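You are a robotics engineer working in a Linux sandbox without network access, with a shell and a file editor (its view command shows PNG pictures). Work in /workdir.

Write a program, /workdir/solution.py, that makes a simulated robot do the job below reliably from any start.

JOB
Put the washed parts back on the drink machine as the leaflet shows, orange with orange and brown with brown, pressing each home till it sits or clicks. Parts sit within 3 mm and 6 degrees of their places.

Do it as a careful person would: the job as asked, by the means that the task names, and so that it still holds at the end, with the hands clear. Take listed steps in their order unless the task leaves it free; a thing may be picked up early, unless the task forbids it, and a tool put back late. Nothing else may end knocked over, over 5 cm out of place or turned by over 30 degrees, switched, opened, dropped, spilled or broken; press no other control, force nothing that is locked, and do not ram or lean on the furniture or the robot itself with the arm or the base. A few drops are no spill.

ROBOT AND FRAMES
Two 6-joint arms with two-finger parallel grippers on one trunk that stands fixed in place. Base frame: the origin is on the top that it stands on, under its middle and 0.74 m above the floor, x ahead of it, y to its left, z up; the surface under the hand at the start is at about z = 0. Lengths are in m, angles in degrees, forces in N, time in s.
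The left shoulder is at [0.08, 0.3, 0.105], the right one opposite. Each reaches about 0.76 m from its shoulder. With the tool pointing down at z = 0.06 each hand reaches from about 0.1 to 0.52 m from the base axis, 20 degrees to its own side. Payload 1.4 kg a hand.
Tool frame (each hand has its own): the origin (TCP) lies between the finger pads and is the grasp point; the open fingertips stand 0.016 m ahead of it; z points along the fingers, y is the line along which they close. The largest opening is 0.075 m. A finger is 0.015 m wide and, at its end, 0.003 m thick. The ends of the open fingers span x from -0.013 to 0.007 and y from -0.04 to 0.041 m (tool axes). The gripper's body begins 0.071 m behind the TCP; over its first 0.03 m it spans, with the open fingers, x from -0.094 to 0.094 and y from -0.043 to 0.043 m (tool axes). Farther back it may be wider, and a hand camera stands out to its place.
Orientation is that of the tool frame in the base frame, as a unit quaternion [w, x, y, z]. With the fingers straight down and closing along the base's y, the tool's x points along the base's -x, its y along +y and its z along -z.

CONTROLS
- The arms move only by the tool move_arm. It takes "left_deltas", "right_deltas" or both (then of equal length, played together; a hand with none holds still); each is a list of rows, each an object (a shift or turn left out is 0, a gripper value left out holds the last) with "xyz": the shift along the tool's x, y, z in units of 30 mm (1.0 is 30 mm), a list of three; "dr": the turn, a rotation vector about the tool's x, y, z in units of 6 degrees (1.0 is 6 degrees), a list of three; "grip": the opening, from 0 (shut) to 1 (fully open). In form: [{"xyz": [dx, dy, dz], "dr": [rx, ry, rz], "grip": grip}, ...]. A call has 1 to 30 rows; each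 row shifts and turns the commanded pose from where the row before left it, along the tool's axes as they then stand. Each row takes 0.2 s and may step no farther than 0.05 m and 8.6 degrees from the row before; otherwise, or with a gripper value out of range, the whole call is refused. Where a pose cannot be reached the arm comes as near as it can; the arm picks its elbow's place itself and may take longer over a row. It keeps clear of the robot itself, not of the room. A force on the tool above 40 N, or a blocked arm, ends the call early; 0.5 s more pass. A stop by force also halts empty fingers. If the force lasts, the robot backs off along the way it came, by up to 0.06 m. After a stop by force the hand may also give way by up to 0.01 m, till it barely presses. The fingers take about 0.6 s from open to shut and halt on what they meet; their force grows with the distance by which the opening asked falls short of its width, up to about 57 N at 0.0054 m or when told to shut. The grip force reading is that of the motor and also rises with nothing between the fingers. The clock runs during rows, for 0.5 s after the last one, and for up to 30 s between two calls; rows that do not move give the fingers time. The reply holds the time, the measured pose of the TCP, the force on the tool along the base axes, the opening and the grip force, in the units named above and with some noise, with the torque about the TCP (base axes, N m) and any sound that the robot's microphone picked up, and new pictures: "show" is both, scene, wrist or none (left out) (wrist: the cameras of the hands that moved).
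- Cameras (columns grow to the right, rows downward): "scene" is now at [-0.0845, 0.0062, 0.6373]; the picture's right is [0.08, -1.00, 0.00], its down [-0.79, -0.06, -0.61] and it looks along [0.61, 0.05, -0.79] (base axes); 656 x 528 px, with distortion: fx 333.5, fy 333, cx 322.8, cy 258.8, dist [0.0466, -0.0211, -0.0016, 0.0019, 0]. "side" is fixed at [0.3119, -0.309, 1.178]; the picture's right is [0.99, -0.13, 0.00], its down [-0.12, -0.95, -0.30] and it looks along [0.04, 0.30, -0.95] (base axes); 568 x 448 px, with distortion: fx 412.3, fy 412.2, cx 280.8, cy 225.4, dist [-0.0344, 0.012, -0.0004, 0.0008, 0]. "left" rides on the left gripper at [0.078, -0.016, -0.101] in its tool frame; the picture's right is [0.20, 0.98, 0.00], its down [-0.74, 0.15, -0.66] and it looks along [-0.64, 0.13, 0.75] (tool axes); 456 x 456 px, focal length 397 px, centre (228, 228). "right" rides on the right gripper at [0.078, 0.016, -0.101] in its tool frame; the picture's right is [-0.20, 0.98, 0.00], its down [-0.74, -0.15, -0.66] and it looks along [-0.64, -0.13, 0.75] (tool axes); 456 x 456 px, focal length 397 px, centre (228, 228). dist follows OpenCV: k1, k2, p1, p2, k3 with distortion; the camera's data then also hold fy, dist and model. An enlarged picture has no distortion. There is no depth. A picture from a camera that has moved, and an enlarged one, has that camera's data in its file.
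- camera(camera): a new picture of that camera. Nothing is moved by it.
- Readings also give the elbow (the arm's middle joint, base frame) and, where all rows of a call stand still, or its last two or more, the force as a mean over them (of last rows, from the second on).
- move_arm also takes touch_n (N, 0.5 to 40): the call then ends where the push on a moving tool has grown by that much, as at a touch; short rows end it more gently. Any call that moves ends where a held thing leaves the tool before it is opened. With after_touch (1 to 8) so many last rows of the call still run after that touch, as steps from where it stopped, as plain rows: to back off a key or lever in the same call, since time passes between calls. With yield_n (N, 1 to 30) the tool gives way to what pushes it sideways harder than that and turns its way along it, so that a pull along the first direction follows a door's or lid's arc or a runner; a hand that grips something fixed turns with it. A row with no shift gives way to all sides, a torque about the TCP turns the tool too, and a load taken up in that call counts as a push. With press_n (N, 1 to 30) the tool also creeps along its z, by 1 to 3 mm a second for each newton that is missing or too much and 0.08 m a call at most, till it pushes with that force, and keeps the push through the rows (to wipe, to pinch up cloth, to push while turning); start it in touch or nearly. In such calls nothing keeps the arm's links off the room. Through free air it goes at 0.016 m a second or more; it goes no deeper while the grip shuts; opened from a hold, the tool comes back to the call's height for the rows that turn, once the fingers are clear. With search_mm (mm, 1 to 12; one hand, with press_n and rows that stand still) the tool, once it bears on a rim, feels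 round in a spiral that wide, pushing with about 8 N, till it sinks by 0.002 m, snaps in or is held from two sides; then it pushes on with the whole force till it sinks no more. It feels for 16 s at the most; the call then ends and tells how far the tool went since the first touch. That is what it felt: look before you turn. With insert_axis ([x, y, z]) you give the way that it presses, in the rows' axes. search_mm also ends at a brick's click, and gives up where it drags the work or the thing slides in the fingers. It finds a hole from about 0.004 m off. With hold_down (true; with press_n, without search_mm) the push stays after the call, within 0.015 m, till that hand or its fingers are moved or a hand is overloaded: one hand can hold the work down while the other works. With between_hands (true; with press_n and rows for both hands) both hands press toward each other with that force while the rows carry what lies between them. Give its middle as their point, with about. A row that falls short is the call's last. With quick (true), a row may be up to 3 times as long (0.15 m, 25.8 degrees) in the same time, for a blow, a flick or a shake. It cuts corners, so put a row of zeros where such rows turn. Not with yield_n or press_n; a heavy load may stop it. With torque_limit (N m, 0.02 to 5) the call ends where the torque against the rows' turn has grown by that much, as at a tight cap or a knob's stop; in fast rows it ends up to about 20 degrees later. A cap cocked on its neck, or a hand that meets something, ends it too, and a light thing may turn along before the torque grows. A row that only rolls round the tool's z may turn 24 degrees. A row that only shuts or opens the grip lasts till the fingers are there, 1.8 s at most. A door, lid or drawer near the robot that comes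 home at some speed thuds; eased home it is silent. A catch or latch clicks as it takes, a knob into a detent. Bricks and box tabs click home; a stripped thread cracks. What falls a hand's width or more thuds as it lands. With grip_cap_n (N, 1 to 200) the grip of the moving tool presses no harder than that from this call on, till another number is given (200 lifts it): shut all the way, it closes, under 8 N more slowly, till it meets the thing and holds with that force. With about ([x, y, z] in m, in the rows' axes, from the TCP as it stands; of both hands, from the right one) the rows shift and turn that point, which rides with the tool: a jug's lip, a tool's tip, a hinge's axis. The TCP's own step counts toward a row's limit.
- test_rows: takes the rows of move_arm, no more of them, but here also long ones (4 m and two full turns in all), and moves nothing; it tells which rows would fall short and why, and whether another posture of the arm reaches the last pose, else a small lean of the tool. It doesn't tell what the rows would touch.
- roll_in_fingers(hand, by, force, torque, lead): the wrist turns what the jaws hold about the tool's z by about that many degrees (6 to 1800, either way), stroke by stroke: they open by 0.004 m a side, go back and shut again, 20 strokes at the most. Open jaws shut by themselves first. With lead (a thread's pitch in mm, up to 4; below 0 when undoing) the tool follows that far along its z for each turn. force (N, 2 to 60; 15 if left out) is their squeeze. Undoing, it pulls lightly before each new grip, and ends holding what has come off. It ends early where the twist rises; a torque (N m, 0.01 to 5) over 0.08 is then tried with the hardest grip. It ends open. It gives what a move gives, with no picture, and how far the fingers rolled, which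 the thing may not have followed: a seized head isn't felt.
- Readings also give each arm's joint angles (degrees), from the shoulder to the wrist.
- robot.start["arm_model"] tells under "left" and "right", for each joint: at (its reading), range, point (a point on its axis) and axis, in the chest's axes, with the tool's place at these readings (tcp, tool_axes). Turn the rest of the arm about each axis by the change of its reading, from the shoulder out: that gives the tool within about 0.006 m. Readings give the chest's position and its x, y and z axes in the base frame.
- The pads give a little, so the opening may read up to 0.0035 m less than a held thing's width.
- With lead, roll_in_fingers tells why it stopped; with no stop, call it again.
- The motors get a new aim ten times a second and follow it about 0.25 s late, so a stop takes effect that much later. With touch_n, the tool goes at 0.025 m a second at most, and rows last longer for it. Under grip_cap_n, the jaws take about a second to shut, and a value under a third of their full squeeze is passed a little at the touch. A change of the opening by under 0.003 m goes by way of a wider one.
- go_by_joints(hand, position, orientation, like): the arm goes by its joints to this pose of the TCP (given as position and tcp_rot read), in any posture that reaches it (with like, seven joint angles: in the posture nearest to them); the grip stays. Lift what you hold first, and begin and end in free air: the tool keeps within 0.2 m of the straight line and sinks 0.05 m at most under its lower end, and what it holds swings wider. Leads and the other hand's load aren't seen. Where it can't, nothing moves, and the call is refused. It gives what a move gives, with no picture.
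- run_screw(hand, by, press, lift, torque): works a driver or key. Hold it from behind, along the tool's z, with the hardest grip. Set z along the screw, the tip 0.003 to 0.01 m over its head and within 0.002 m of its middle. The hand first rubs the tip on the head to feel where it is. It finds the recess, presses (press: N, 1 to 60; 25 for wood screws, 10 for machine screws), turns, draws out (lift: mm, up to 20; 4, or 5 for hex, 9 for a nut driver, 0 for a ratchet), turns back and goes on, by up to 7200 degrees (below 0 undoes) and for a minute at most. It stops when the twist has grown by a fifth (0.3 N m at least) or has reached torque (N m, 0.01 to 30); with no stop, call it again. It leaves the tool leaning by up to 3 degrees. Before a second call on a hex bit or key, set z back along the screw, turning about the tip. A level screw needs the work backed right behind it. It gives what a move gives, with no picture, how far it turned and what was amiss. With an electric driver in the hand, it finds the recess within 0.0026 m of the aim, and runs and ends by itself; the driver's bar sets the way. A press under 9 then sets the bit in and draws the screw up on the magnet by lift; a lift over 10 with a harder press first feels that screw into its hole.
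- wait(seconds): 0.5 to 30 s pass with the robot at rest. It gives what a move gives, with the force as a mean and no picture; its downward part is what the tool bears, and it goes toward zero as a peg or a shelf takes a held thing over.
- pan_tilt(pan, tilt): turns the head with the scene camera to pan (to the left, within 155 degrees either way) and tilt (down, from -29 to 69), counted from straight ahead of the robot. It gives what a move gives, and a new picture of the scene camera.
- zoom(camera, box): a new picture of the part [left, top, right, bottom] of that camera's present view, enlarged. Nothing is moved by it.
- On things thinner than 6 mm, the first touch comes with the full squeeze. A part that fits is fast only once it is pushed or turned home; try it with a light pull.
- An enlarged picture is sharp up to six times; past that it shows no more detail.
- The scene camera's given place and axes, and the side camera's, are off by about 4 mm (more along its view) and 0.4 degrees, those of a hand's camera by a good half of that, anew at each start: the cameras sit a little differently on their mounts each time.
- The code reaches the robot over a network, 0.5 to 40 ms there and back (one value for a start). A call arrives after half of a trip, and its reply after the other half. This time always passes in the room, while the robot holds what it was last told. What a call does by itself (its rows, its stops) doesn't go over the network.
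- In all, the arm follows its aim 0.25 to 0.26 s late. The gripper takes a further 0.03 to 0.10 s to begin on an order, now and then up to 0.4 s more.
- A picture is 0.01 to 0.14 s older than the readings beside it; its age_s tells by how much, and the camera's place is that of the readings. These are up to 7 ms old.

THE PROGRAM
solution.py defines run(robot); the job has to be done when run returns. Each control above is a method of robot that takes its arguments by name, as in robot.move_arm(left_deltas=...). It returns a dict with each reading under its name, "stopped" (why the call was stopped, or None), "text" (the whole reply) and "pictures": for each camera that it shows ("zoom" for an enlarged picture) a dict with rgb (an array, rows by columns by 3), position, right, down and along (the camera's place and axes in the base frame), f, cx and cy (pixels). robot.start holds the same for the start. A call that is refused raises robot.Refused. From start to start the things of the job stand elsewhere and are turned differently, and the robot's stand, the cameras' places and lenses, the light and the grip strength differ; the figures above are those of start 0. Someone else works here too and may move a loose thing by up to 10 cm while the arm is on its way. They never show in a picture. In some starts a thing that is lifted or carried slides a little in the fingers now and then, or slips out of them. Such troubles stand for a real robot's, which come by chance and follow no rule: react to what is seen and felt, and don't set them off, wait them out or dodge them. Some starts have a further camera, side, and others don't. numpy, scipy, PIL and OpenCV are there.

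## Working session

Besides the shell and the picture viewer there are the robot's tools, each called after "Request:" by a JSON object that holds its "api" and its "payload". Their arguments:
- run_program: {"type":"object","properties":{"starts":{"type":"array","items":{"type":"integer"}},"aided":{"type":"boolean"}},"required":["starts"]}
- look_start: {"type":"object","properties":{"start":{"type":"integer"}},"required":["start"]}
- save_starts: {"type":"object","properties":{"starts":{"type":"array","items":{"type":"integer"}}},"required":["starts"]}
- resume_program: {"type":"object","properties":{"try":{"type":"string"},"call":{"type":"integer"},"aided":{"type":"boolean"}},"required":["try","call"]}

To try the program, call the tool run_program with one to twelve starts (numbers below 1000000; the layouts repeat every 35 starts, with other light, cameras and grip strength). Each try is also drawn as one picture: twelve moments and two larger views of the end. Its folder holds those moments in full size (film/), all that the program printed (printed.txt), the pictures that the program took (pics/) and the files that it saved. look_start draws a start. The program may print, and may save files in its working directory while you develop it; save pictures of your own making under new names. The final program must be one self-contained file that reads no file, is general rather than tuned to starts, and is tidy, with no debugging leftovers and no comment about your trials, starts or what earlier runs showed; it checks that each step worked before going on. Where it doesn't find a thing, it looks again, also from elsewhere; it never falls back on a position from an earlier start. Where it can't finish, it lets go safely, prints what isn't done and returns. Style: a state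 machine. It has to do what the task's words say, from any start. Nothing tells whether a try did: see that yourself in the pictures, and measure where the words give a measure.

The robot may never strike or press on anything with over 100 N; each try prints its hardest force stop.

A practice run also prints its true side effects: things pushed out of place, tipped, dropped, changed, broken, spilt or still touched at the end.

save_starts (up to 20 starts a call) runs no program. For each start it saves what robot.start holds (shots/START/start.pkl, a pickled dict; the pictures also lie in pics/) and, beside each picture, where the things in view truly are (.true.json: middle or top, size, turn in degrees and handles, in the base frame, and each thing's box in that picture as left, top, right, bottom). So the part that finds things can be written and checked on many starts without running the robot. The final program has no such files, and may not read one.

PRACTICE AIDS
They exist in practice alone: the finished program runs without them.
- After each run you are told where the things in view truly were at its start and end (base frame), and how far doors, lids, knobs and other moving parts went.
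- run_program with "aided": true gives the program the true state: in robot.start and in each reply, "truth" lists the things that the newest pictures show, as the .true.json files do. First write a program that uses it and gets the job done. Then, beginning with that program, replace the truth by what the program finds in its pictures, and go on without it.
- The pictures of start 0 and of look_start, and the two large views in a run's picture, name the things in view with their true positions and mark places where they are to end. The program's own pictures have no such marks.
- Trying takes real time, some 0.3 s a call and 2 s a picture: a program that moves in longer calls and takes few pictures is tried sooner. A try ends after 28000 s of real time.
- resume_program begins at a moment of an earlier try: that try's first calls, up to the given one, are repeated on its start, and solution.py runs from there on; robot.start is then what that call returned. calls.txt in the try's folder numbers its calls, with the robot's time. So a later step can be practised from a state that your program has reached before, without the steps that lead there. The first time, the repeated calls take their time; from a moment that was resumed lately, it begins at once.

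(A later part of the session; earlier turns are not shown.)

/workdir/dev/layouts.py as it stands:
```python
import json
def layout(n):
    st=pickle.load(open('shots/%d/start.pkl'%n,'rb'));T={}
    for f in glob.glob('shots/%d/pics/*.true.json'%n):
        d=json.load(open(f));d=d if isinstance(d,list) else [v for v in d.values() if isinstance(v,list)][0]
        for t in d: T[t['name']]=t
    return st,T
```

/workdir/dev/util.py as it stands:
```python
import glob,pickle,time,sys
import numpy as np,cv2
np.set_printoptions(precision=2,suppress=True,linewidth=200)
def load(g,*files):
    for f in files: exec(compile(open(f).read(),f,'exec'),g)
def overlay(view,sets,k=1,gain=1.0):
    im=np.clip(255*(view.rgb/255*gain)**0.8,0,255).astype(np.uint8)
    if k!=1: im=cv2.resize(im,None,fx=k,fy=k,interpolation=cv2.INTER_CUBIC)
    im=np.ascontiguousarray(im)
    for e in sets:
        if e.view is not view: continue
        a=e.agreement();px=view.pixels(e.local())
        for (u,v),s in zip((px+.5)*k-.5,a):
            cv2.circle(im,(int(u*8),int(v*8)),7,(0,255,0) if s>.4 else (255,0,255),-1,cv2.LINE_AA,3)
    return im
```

View /workdir/start0/pics/000_scene.png

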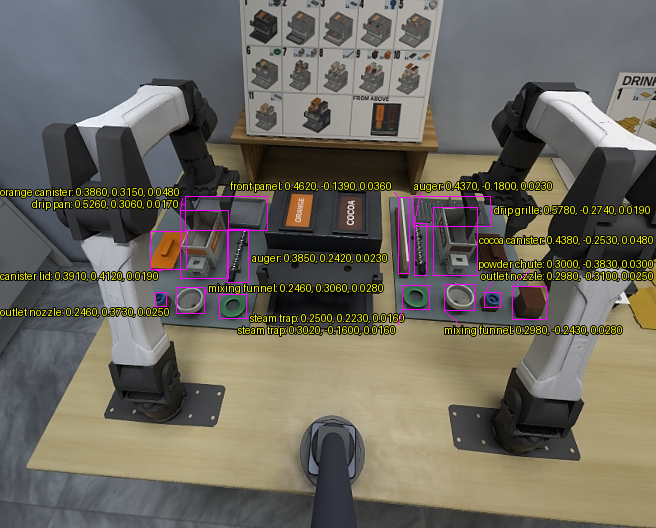

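```bash
cd /workdir && ls -la pics | head -80; ls runs; ls runs/005_start0 runs/005_start0/pics | head -80
```

```text
total 15804
drwxr-xr-x 2 agent agent    4096 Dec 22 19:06 .
drwxr-xr-x 8 agent agent    4096 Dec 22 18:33 ..
-rw-r--r-- 1 agent agent 2032054 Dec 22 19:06 a.png
-rw-r--r-- 1 agent agent 2099642 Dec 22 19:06 b.png
-rw-r--r-- 1 agent agent 2658469 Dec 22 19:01 c.png
-rw-r--r-- 1 agent agent 1631905 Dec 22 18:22 leaf.png
-rw-r--r-- 1 agent agent 1323248 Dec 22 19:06 s_auger.png
-rw-r--r-- 1 agent agent 1348495 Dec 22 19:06 s_chute.png
-rw-r--r-- 1 agent agent 1254578 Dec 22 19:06 s_funnel.png
-rw-r--r-- 1 agent agent 1278390 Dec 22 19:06 s_lid.png
-rw-r--r-- 1 agent agent 1245103 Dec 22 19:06 s_nozzle.png
-rw-r--r-- 1 agent agent 1275139 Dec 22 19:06 s_panel.png
001_start0
003_start0
004_start0
005_start0
006_start12
006_start14
006_start16
007_start0
008_start0
runs/005_start0:
calls.txt
film
film.png
log.pkl
log.txt
pics
printed.txt
solution.py

runs/005_start0/pics:
000_left.json
000_left.png
000_right.json
000_right.png
000_scene.json
000_scene.png
000_side.json
000_side.png
008_scene.json
008_scene.png
009_zoom.json
009_zoom.png
010_zoom.json
010_zoom.png
011_zoom.json
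011_zoom.png
012_zoom.json
012_zoom.png
013_zoom.json
013_zoom.png
014_zoom.json
014_zoom.png
015_zoom.json
015_zoom.png
016_zoom.json
016_zoom.png
017_zoom.json
017_zoom.png
018_zoom.json
018_zoom.png
019_zoom.json
019_zoom.png
020_zoom.json
020_zoom.png
021_zoom.json
021_zoom.png
022_zoom.json
022_zoom.png
023_zoom.json
023_zoom.png
024_zoom.json
024_zoom.png
025_side.json
025_side.png
026_zoom.json
026_zoom.png
027_zoom.json
027_zoom.png
028_zoom.json
028_zoom.png
029_zoom.json
029_zoom.png
030_zoom.json
030_zoom.png
031_zoom.json
031_zoom.png
032_zoom.json
032_zoom.png
034_left.json
034_left.png
035_left.json
035_left.png
037_left.json
037_left.png
038_left.json
038_left.png
039_left.json
039_left.png
040_left.json
```

View /workdir/pics/leaf.png

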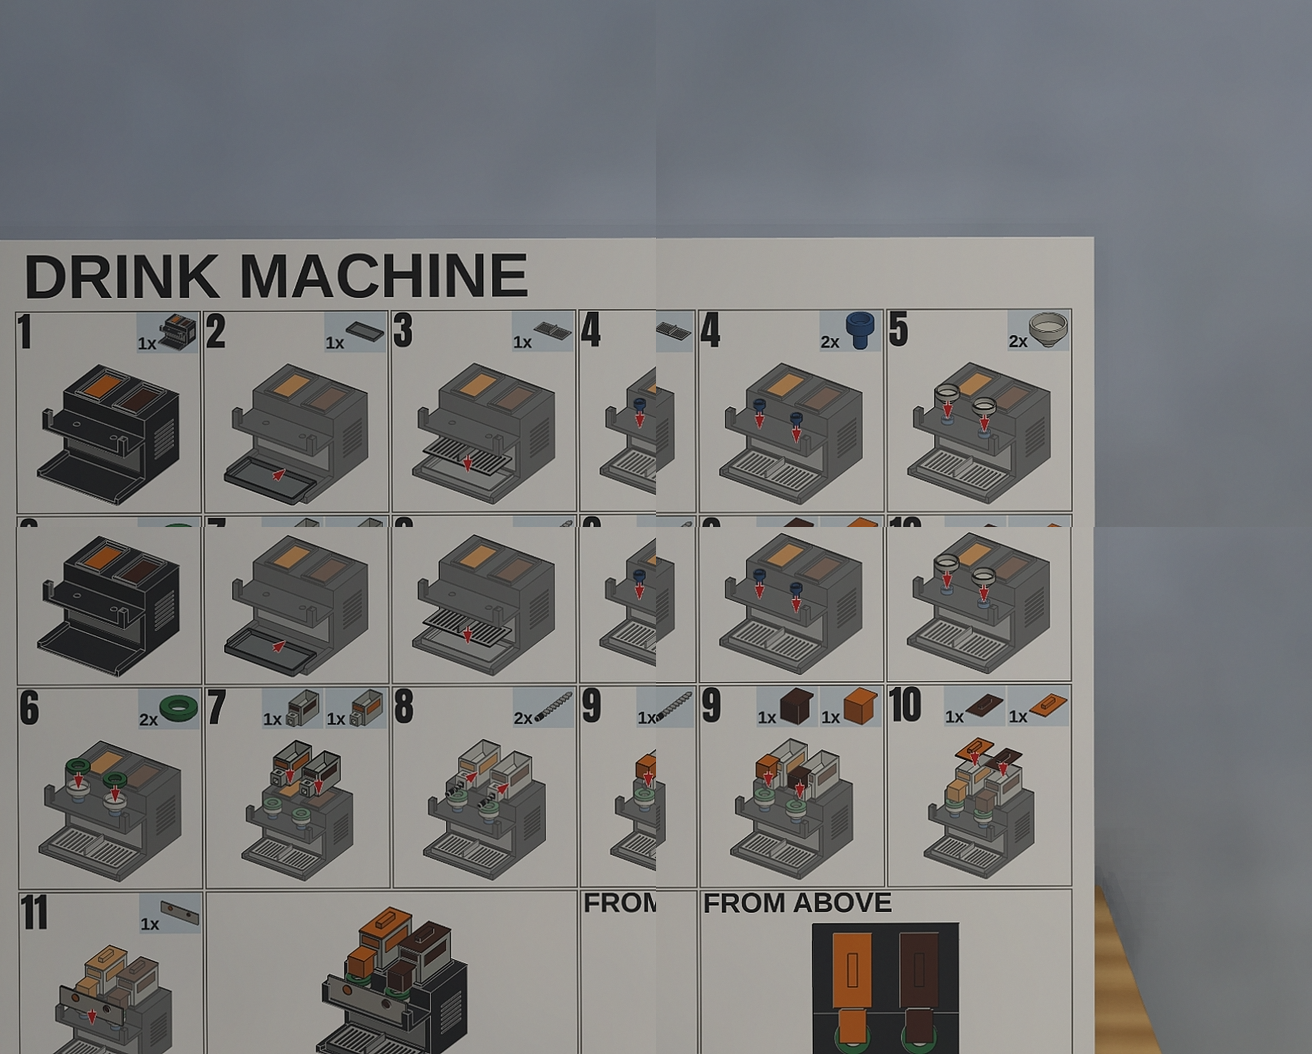

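View /workdir/pics/a.png

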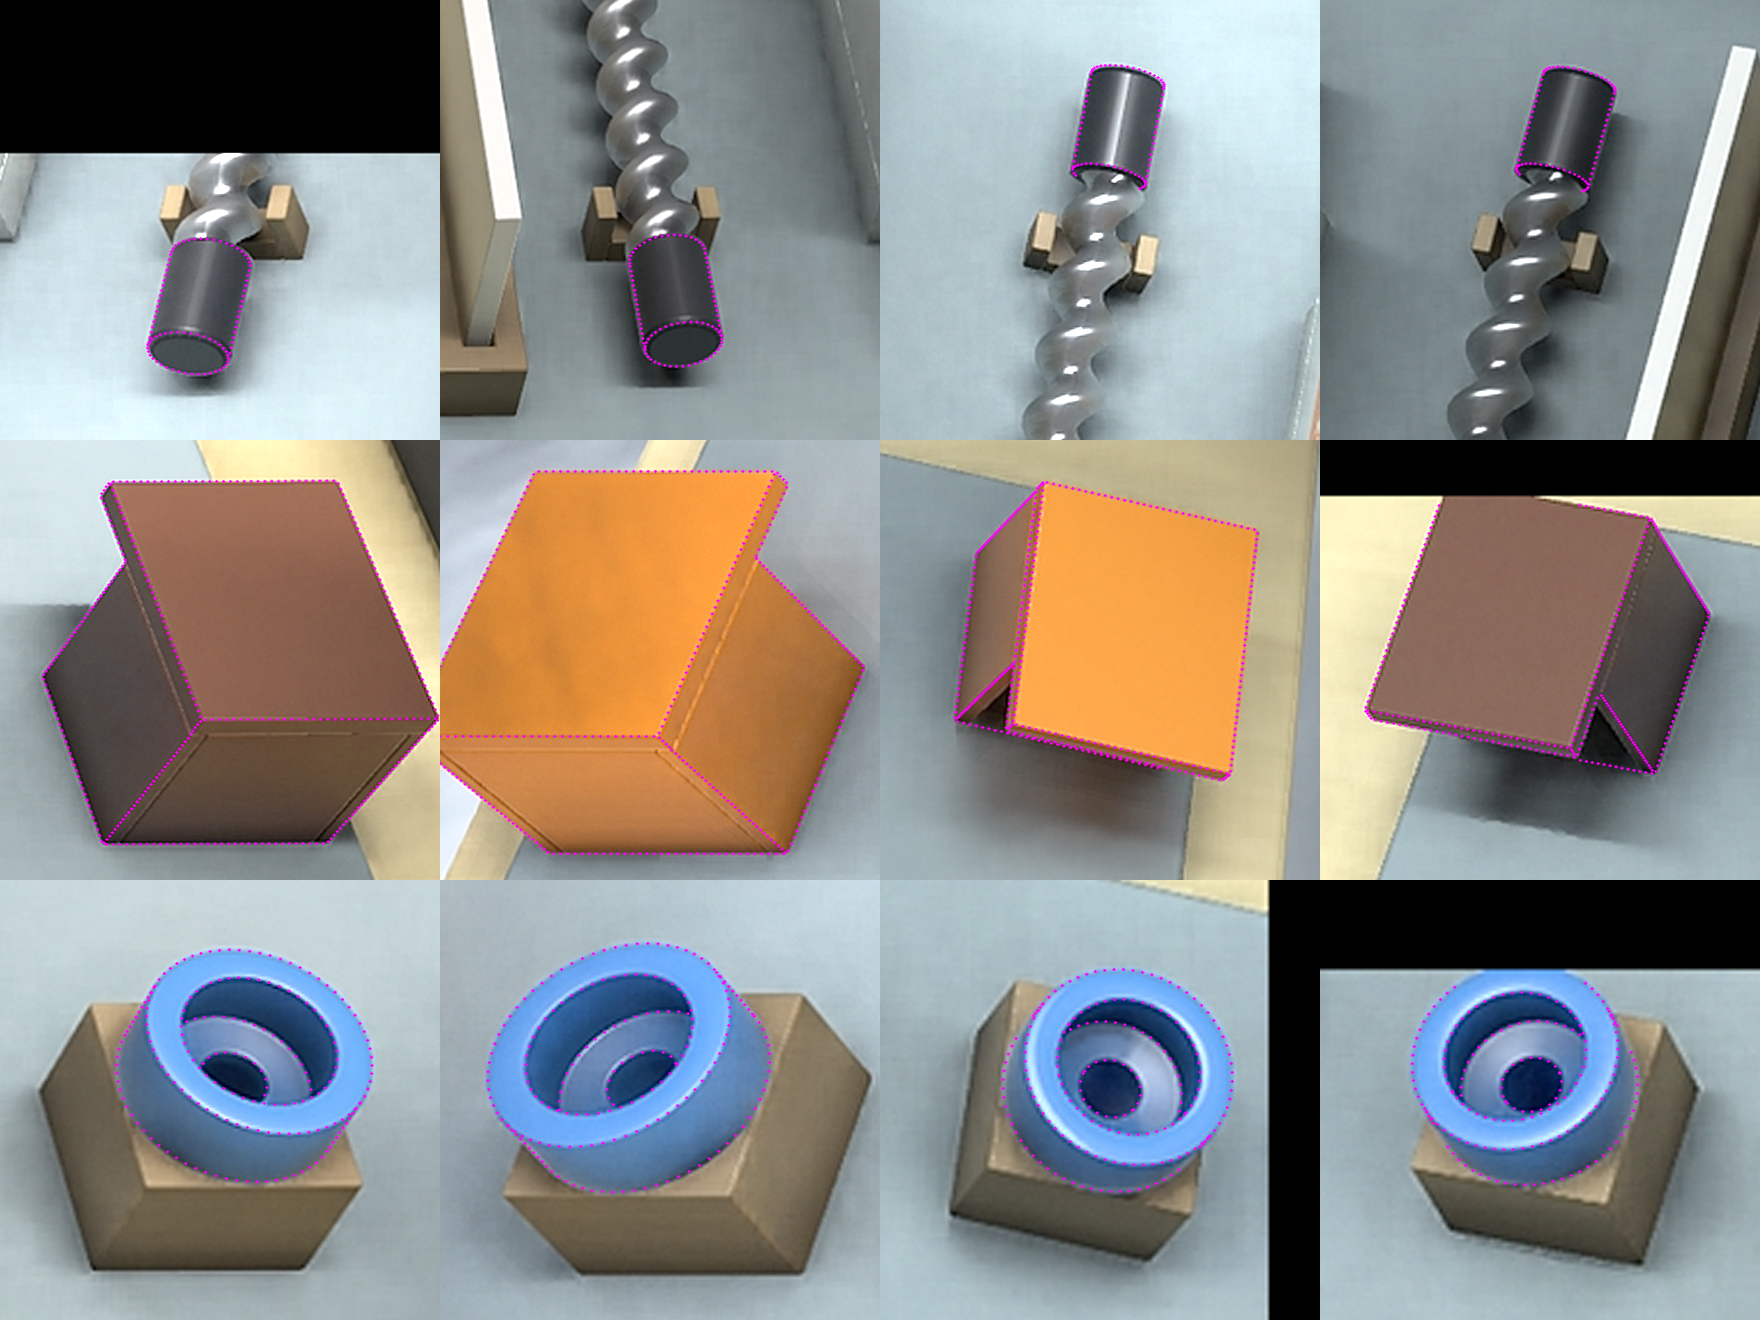

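View /workdir/pics/b.png

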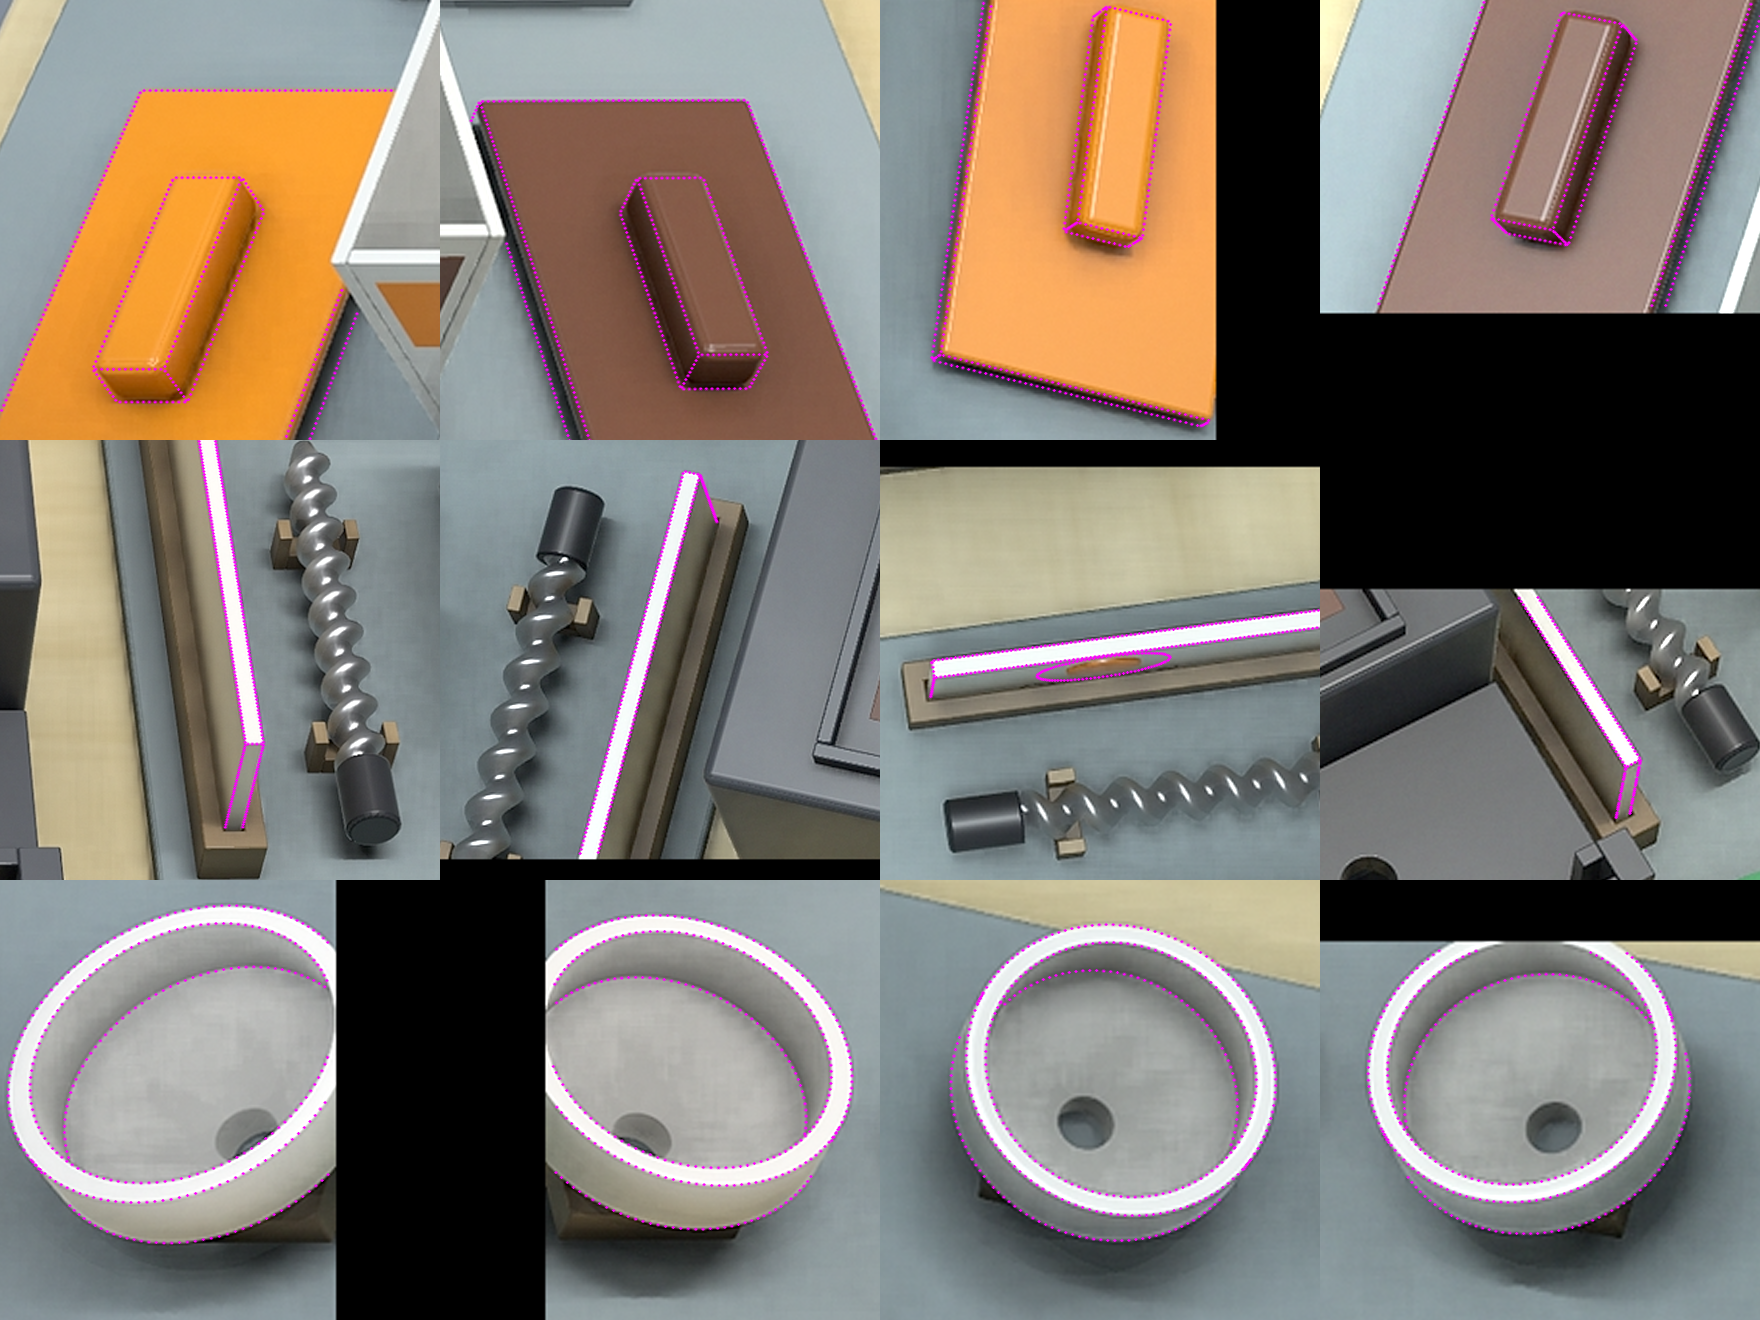

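```bash
cd /workdir && df -h . | tail -1 && head -20 runs/005_start0/calls.txt && python3 - <<'E'
import pickle
l=pickle.load(open('runs/006_start12/log.pkl','rb'))
for r in l[:6]:
    print(r['tag'],'|',r['text'][:900].replace('\n',' / '),'\n')
print([ (k,type(v)) for k,v in l[3].items()])
st=pickle.load(open('shots/3/start.pkl','rb'));print(st.keys());print(st['arm_model']['left'])
E
cat mont.py; rm dev/bundle0.pkl
```

```text
/dev/vda        252G  1.9G   80G   3% /
1 1.2 s move_arm
2 2.4 s go_by_joints
3 3.1 s go_by_joints
4 4.0 s move_arm
5 5.2 s go_by_joints
6 6.0 s go_by_joints
7 7.1 s pan_tilt
8 7.1 s zoom
9 7.2 s zoom
10 7.2 s zoom
11 7.3 s zoom
12 7.3 s zoom
13 7.4 s zoom
14 7.4 s zoom
15 7.5 s zoom
16 7.5 s zoom
17 7.6 s zoom
18 7.7 s zoom
19 7.7 s zoom
20 7.8 s zoom
start | time: 0.0 / left_position: [0.3967, 0.2931, 0.1139] / left_tcp_rot: [-0.006, -0.004, 1.0, -0.008] / left_force: [-0.3, -0.8, -0.2] / left_ft_torque: [-0.01, -0.01, -0.01] / left_width: 0.0752 / left_finger_force: 0.0 / left_joint angles: [0.6, 25.0, 0.0, 76.6, 79.1, 89.1, 1.1] / left_elbow: [0.1942, 0.2986, 0.3423] / right_position: [0.3994, -0.2933, 0.1217] / right_tcp_rot: [-0.008, 0.003, 1.0, 0.008] / right_force: [-0.4, -0.1, -0.3] / right_ft_torque: [0.04, -0.02, -0.03] / right_width: 0.0747 / right_finger_force: 0.1 / right_joint angles: [0.6, 25.9, 0.0, 73.6, 81.3, 89.1, 0.9] / right_elbow: [0.1931, -0.2978, 0.3431] / chest position: [0.0, 0.0, 0.1051] / chest axes: [[1.0, 0.0, 0.0], [0.0, 1.0, 0.0], [0.0, 0.0, 1.0]] / head pan, tilt: [3.6, 59.0] 

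up | time: 1.0 / left_position: [0.3571, 0.2944, 0.165] / left_tcp_rot: [0.087, -0.004, 0.996, -0.006] / left_force: [2.2, -0.1, 5.1] / left_ft_torque: [-0.09, 0.01, 0.08] / left_width: 0.0752 / left_finger_force: 0.0 / left_joint angles: [0.6, 6.5, 0.0, 87.7, 75.8, 89.4, 1.1] / left_elbow: [0.1127, 0.2982, 0.3672] / right_position: [0.3996, -0.2929, 0.1216] / right_tcp_rot: [-0.007, 0.002, 1.0, 0.008] / right_force: [-1.3, 0.2, -0.5] / right_ft_torque: [-0.02, 0.01, 0.01] / right_width: 0.0747 / right_finger_force: 0.1 / right_joint angles: [0.6, 25.9, 0.0, 73.6, 81.3, 89.1, 0.9] / right_elbow: [0.1931, -0.2978, 0.3431] / left joints allow a turn about the tool's z of: [120.0, -120.0] / chest position: [0.0, 0.0, 0.1051] / chest axes: [[1.0, 0.0, 0.0001], [0.0, 1.0, 0.0], [-0.0001, 0.0, 1.0]] / head pan, tilt: [3.6, 59.0] 

jump | time: 2.4 / left_position: [0.1516, 0.4774, 0.1726] / left_tcp_rot: [0.081, -0.43, 0.898, 0.051] / left_force: [1.9, 2.8, 2.8] / left_ft_torque: [0.15, 0.02, 0.16] / left_width: 0.0752 / left_finger_force: 0.0 / left_joint angles: [-61.0, -15.2, 0.0, 105.9, 78.3, 89.5, -9.7] / left_elbow: [0.0356, 0.2592, 0.3588] / right_position: [0.3996, -0.2929, 0.1216] / right_tcp_rot: [-0.007, 0.002, 1.0, 0.008] / right_force: [-0.3, 0.5, -0.2] / right_ft_torque: [0.01, 0.02, 0.01] / right_width: 0.0747 / right_finger_force: 0.1 / right_joint angles: [0.6, 25.9, 0.0, 73.6, 81.3, 89.1, 0.9] / right_elbow: [0.1931, -0.2978, 0.3431] / chest position: [0.0, 0.0, 0.1051] / chest axes: [[1.0, 0.0001, 0.0], [-0.0001, 1.0, 0.0], [0.0, 0.0, 1.0]] / head pan, tilt: [3.6, 59.0] 

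up | time: 3.4 / left_position: [0.1519, 0.4769, 0.1721] / left_tcp_rot: [0.082, -0.425, 0.9, 0.048] / left_force: [1.5, 2.7, 3.1] / left_ft_torque: [0.11, 0.03, 0.12] / left_width: 0.0752 / left_finger_force: 0.0 / left_joint angles: [-61.1, -15.2, 0.0, 106.0, 78.4, 89.0, -10.4] / left_elbow: [0.0356, 0.2592, 0.3588] / right_position: [0.354, -0.2947, 0.1641] / right_tcp_rot: [0.082, -0.001, 0.997, 0.006] / right_force: [2.1, 2.0, 5.0] / right_ft_torque: [0.07, 0.06, -0.03] / right_width: 0.0747 / right_finger_force: 0.0 / right_joint angles: [0.6, 6.3, 0.0, 88.1, 76.1, 89.4, 0.6] / right_elbow: [0.1056, -0.2985, 0.3654] / right joints allow a turn about the tool's z of: [120.0, -120.0] / chest position: [0.0, 0.0, 0.1051] / chest axes: [[1.0, 0.0, 0.0001], [0.0, 1.0, 0.0], [-0.0001, 0.0, 1.0]] / head pan, tilt: [3.6, 59.0] 

jump | time: 4.8 / left_position: [0.152, 0.4767, 0.172] / left_tcp_rot: [0.082, -0.425, 0.9, 0.047] / left_force: [2.3, 3.6, 3.6] / left_ft_torque: [0.11, 0.04, 0.11] / left_width: 0.0752 / left_finger_force: 0.0 / left_joint angles: [-61.1, -15.2, 0.0, 106.0, 78.4, 88.9, -10.4] / left_elbow: [0.0356, 0.2592, 0.3588] / right_position: [0.1508, -0.4772, 0.1722] / right_tcp_rot: [0.08, 0.429, 0.898, -0.051] / right_force: [2.8, -2.9, 2.3] / right_ft_torque: [-0.14, 0.04, -0.11] / right_width: 0.0747 / right_finger_force: 0.2 / right_joint angles: [-61.2, -15.3, 0.0, 106.1, 78.4, 89.4, -10.0] / right_elbow: [0.0359, -0.2552, 0.3597] / chest position: [0.0, 0.0, 0.1051] / chest axes: [[1.0, -0.0001, 0.0], [0.0001, 1.0, 0.0], [0.0, 0.0, 1.0]] / head pan, tilt: [3.6, 59.0] 

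scene | time: 5.9 / left_position: [0.152, 0.4767, 0.1719] / left_tcp_rot: [0.082, -0.425, 0.9, 0.047] / left_force: [2.2, 3.1, 4.0] / left_ft_torque: [0.1, 0.05, 0.11] / left_width: 0.0752 / left_finger_force: 0.1 / left_joint angles: [-61.1, -15.2, 0.0, 106.0, 78.4, 88.9, -10.4] / left_elbow: [0.0356, 0.2592, 0.3588] / right_position: [0.1513, -0.4767, 0.1719] / right_tcp_rot: [0.082, 0.425, 0.9, -0.047] / right_force: [2.5, -2.4, 2.0] / right_ft_torque: [-0.13, 0.03, -0.09] / right_width: 0.0747 / right_finger_force: 0.0 / right_joint angles: [-61.3, -15.3, 0.0, 106.1, 78.4, 88.9, -10.5] / right_elbow: [0.0382, -0.2564, 0.36] / chest position: [0.0, 0.0, 0.1051] / chest axes: [[1.0, 0.0, 0.0], [0.0, 1.0, 0.0], [0.0, 0.0, 1.0]] / head pan, tilt: [0.0, 51.9] 

[('stopped', <class 'NoneType'>), ('text', <class 'str'>), ('time', <class 'float'>), ('left_position', <class 'list'>), ('left_tcp_rot', <class 'list'>), ('left_force', <class 'list'>), ('left_ft_torque', <class 'list'>), ('left_width', <class 'float'>), ('left_finger_force', <class 'float'>), ('left_joint angles', <class 'list'>), ('left_elbow', <class 'list'>), ('right_position', <class 'list'>), ('right_tcp_rot', <class 'list'>), ('right_force', <class 'list'>), ('right_ft_torque', <class 'list'>), ('right_width', <class 'float'>), ('right_finger_force', <class 'float'>), ('right_joint angles', <class 'list'>), ('right_elbow', <class 'list'>), ("right joints allow a turn about the tool's z of", <class 'list'>), ('chest position', <class 'list'>), ('chest axes', <class 'list'>), ('head pan, tilt', <class 'list'>), ('truth', <class 'list'>), ('pictures', <class 'dict'>), ('tag', <class 'str'>), ('side', <class 'str'>), ('cp', <class 'numpy.ndarray'>), ('cR', <class 'numpy.ndarray'>)]
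dict_keys(['stopped', 'text', 'time', 'left_position', 'left_tcp_rot', 'left_force', 'left_ft_torque', 'left_width', 'left_finger_force', 'left_joint angles', 'left_elbow', 'right_position', 'right_tcp_rot', 'right_force', 'right_ft_torque', 'right_width', 'right_finger_force', 'right_joint angles', 'right_elbow', 'chest position', 'chest axes', 'head pan, tilt', 'pictures', 'arm_model'])
{'at': [0.57, 25.08, 0.0, 76.91, 78.57, 89.19, 1.04], 'range': [[-148.0, 173.0], [-88.0, 118.0], [0.0, 0.0], [2.0, 175.0], [-88.0, 88.0], [2.0, 178.0], [-118.0, 118.0]], 'point': [[0.06, 0.3, -0.0409], [0.08, 0.2998, 0.0], [0.08, 0.2998, 0.0], [0.1919, 0.2987, 0.2392], [0.444, 0.2961, 0.247], [0.4828, 0.2958, 0.1726], [0.4429, 0.2957, 0.1377]], 'axis': [[0.0, 0.0, -1.0], [0.01, 1.0, 0.0], [0.0, 0.0, 0.0], [0.01, 1.0, 0.0], [0.01, 1.0, 0.0], [0.9999, -0.01, -0.0097], [0.0099, 0.0141, 0.9999]], 'slides': [False, False, False, False, False, False, False], 'tcp': [0.3976, 0.2935, 0.0071], 'tool_axes': [[-0.9999, -0.0081, 0.01], [-0.0082, 0.9999, -0.014], [-0.0099, -0.0141, -0.9999]]}
import sys
from PIL import Image, ImageDraw
def mont(paths, out, cols=2, size=None, label=True):
    ims=[Image.open(p).convert('RGB') if isinstance(p,str) else Image.fromarray(p) for p in paths]
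    if size: ims=[i.resize((int(i.width*size),int(i.height*size)),Image.LANCZOS) for i in ims]
    W=max(i.width for i in ims);H=max(i.height for i in ims)
    rows=(len(ims)+cols-1)//cols
    m=Image.new('RGB',(cols*W,rows*H))
    for k,i in enumerate(ims):
        m.paste(i,((k%cols)*W,(k//cols)*H))
        if label and isinstance(paths[k],str):
            ImageDraw.Draw(m).text(((k%cols)*W+3,(k//cols)*H+3),'/'.join(paths[k].split('/')[-3:])[-34:],fill=(255,255,0))
    m.save(out)
if __name__=='__main__':
    mont(sys.argv[4:],sys.argv[1],int(sys.argv[2]),float(sys.argv[3]))
```

```bash
cd /workdir && python3 - <<'E'
import sys;sys.path[:0]=['dev','.']
from util import *
load(globals(),'dev/layouts.py')
for n in range(20):
    st,T=layout(n)
    print(n,st['left_position'],st['right_position'],st['head pan, tilt'],list(st['pictures']),[ (np.array(T[k]['centre'][:2]).round(3).tolist(),round(T[k]['yaw']+90,1)) for k in('orange canister','cocoa canister')])
E
```

```text
0 [0.3981, 0.2928, 0.1084] [0.3991, -0.2933, 0.1217] [4.7, 52.2] ['scene', 'right', 'left', 'side'] [([0.386, 0.315], 0.0), ([0.438, -0.253], 0.0)]
1 [0.3987, 0.2928, 0.1132] [0.3989, -0.2941, 0.1216] [2.8, 49.5] ['scene', 'right', 'left', 'side'] [([0.454, 0.312], 1.0), ([0.453, -0.236], -2.0)]
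2 [0.3981, 0.2933, 0.1134] [0.3988, -0.2936, 0.1217] [1.2, 51.8] ['scene', 'right', 'left', 'side'] [([0.399, 0.305], 2.0), ([0.389, -0.246], -3.0)]
3 [0.3976, 0.2933, 0.1122] [0.3978, -0.2939, 0.121] [2.0, 44.9] ['scene', 'right', 'left', 'side'] [([0.4, 0.298], 0.0), ([0.398, -0.252], -6.0)]
4 [0.3978, 0.2936, 0.1129] [0.3984, -0.2934, 0.1214] [3.4, 51.8] ['scene', 'right', 'left', 'side'] [([0.4, 0.298], 0.0), ([0.434, -0.249], 2.0)]
5 [0.3983, 0.2936, 0.1135] [0.3978, -0.294, 0.1212] [6.3, 55.9] ['scene', 'right', 'left', 'side'] [([0.362, 0.314], 1.0), ([0.429, -0.25], 7.0)]
6 [0.3983, 0.2928, 0.112] [0.3981, -0.293, 0.1207] [1.1, 45.0] ['scene', 'right', 'left', 'side'] [([0.402, 0.307], -1.0), ([0.42, -0.249], -4.0)]
7 [0.3981, 0.2927, 0.1139] [0.3972, -0.2934, 0.128] [5.1, 50.5] ['scene', 'right', 'left', 'side'] [([0.394, 0.306], 3.0), ([0.435, -0.248], 7.0)]
8 [0.3981, 0.2929, 0.1144] [0.3993, -0.2937, 0.1218] [2.0, 55.3] ['scene', 'right', 'left', 'side'] [([0.423, 0.302], 0.0), ([0.345, -0.257], 0.0)]
9 [0.3976, 0.2939, 0.113] [0.3983, -0.2942, 0.1218] [1.7, 54.0] ['scene', 'right', 'left', 'side'] [([0.399, 0.306], 1.0), ([0.351, -0.239], -1.0)]
10 [0.399, 0.2939, 0.118] [0.3973, -0.2936, 0.1251] [2.1, 55.0] ['scene', 'right', 'left', 'side'] [([0.431, 0.31], -2.0), ([0.331, -0.241], 0.0)]
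11 [0.3972, 0.294, 0.1126] [0.3988, -0.2944, 0.1212] [2.1, 51.2] ['scene', 'right', 'left', 'side'] [([0.4, 0.298], 0.0), ([0.419, -0.261], -4.0)]
12 [0.3967, 0.2931, 0.1139] [0.3994, -0.2933, 0.1217] [3.6, 59.0] ['scene', 'right', 'left', 'side'] [([0.416, 0.308], -1.0), ([0.42, -0.23], 1.0)]
13 [0.3972, 0.2929, 0.1124] [0.399, -0.2934, 0.1205] [-9.9, 54.4] ['scene', 'right', 'left', 'side'] [([0.4, 0.198], 0.0), ([0.364, -0.353], 8.0)]
14 [0.3981, 0.2931, 0.1191] [0.3959, -0.2935, 0.1259] [5.1, 53.4] ['scene', 'right', 'left', 'side'] [([0.359, 0.311], -2.0), ([0.382, -0.221], 0.0)]
15 [0.3989, 0.2931, 0.1159] [0.3991, -0.2943, 0.1218] [3.0, 52.8] ['scene', 'right', 'left', 'side'] [([0.37, 0.312], -2.0), ([0.389, -0.246], 1.0)]
16 [0.3977, 0.2935, 0.1144] [0.3984, -0.2932, 0.1224] [6.7, 52.7] ['scene', 'right', 'left', 'side'] [([0.389, 0.303], -1.0), ([0.434, -0.244], -4.0)]
17 [0.3969, 0.2935, 0.113] [0.3987, -0.2932, 0.1209] [1.8, 60.6] ['scene', 'right', 'left', 'side'] [([0.426, 0.309], -3.0), ([0.407, -0.259], -2.0)]
18 [0.3983, 0.2923, 0.1151] [0.3975, -0.294, 0.1225] [3.4, 46.4] ['scene', 'right', 'left', 'side'] [([0.388, 0.307], 1.0), ([0.358, -0.235], 1.0)]
19 [0.3984, 0.2927, 0.1208] [0.3956, -0.294, 0.1269] [3.2, 43.4] ['scene', 'right', 'left', 'side'] [([0.441, 0.307], 0.0), ([0.389, -0.248], -1.0)]
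```

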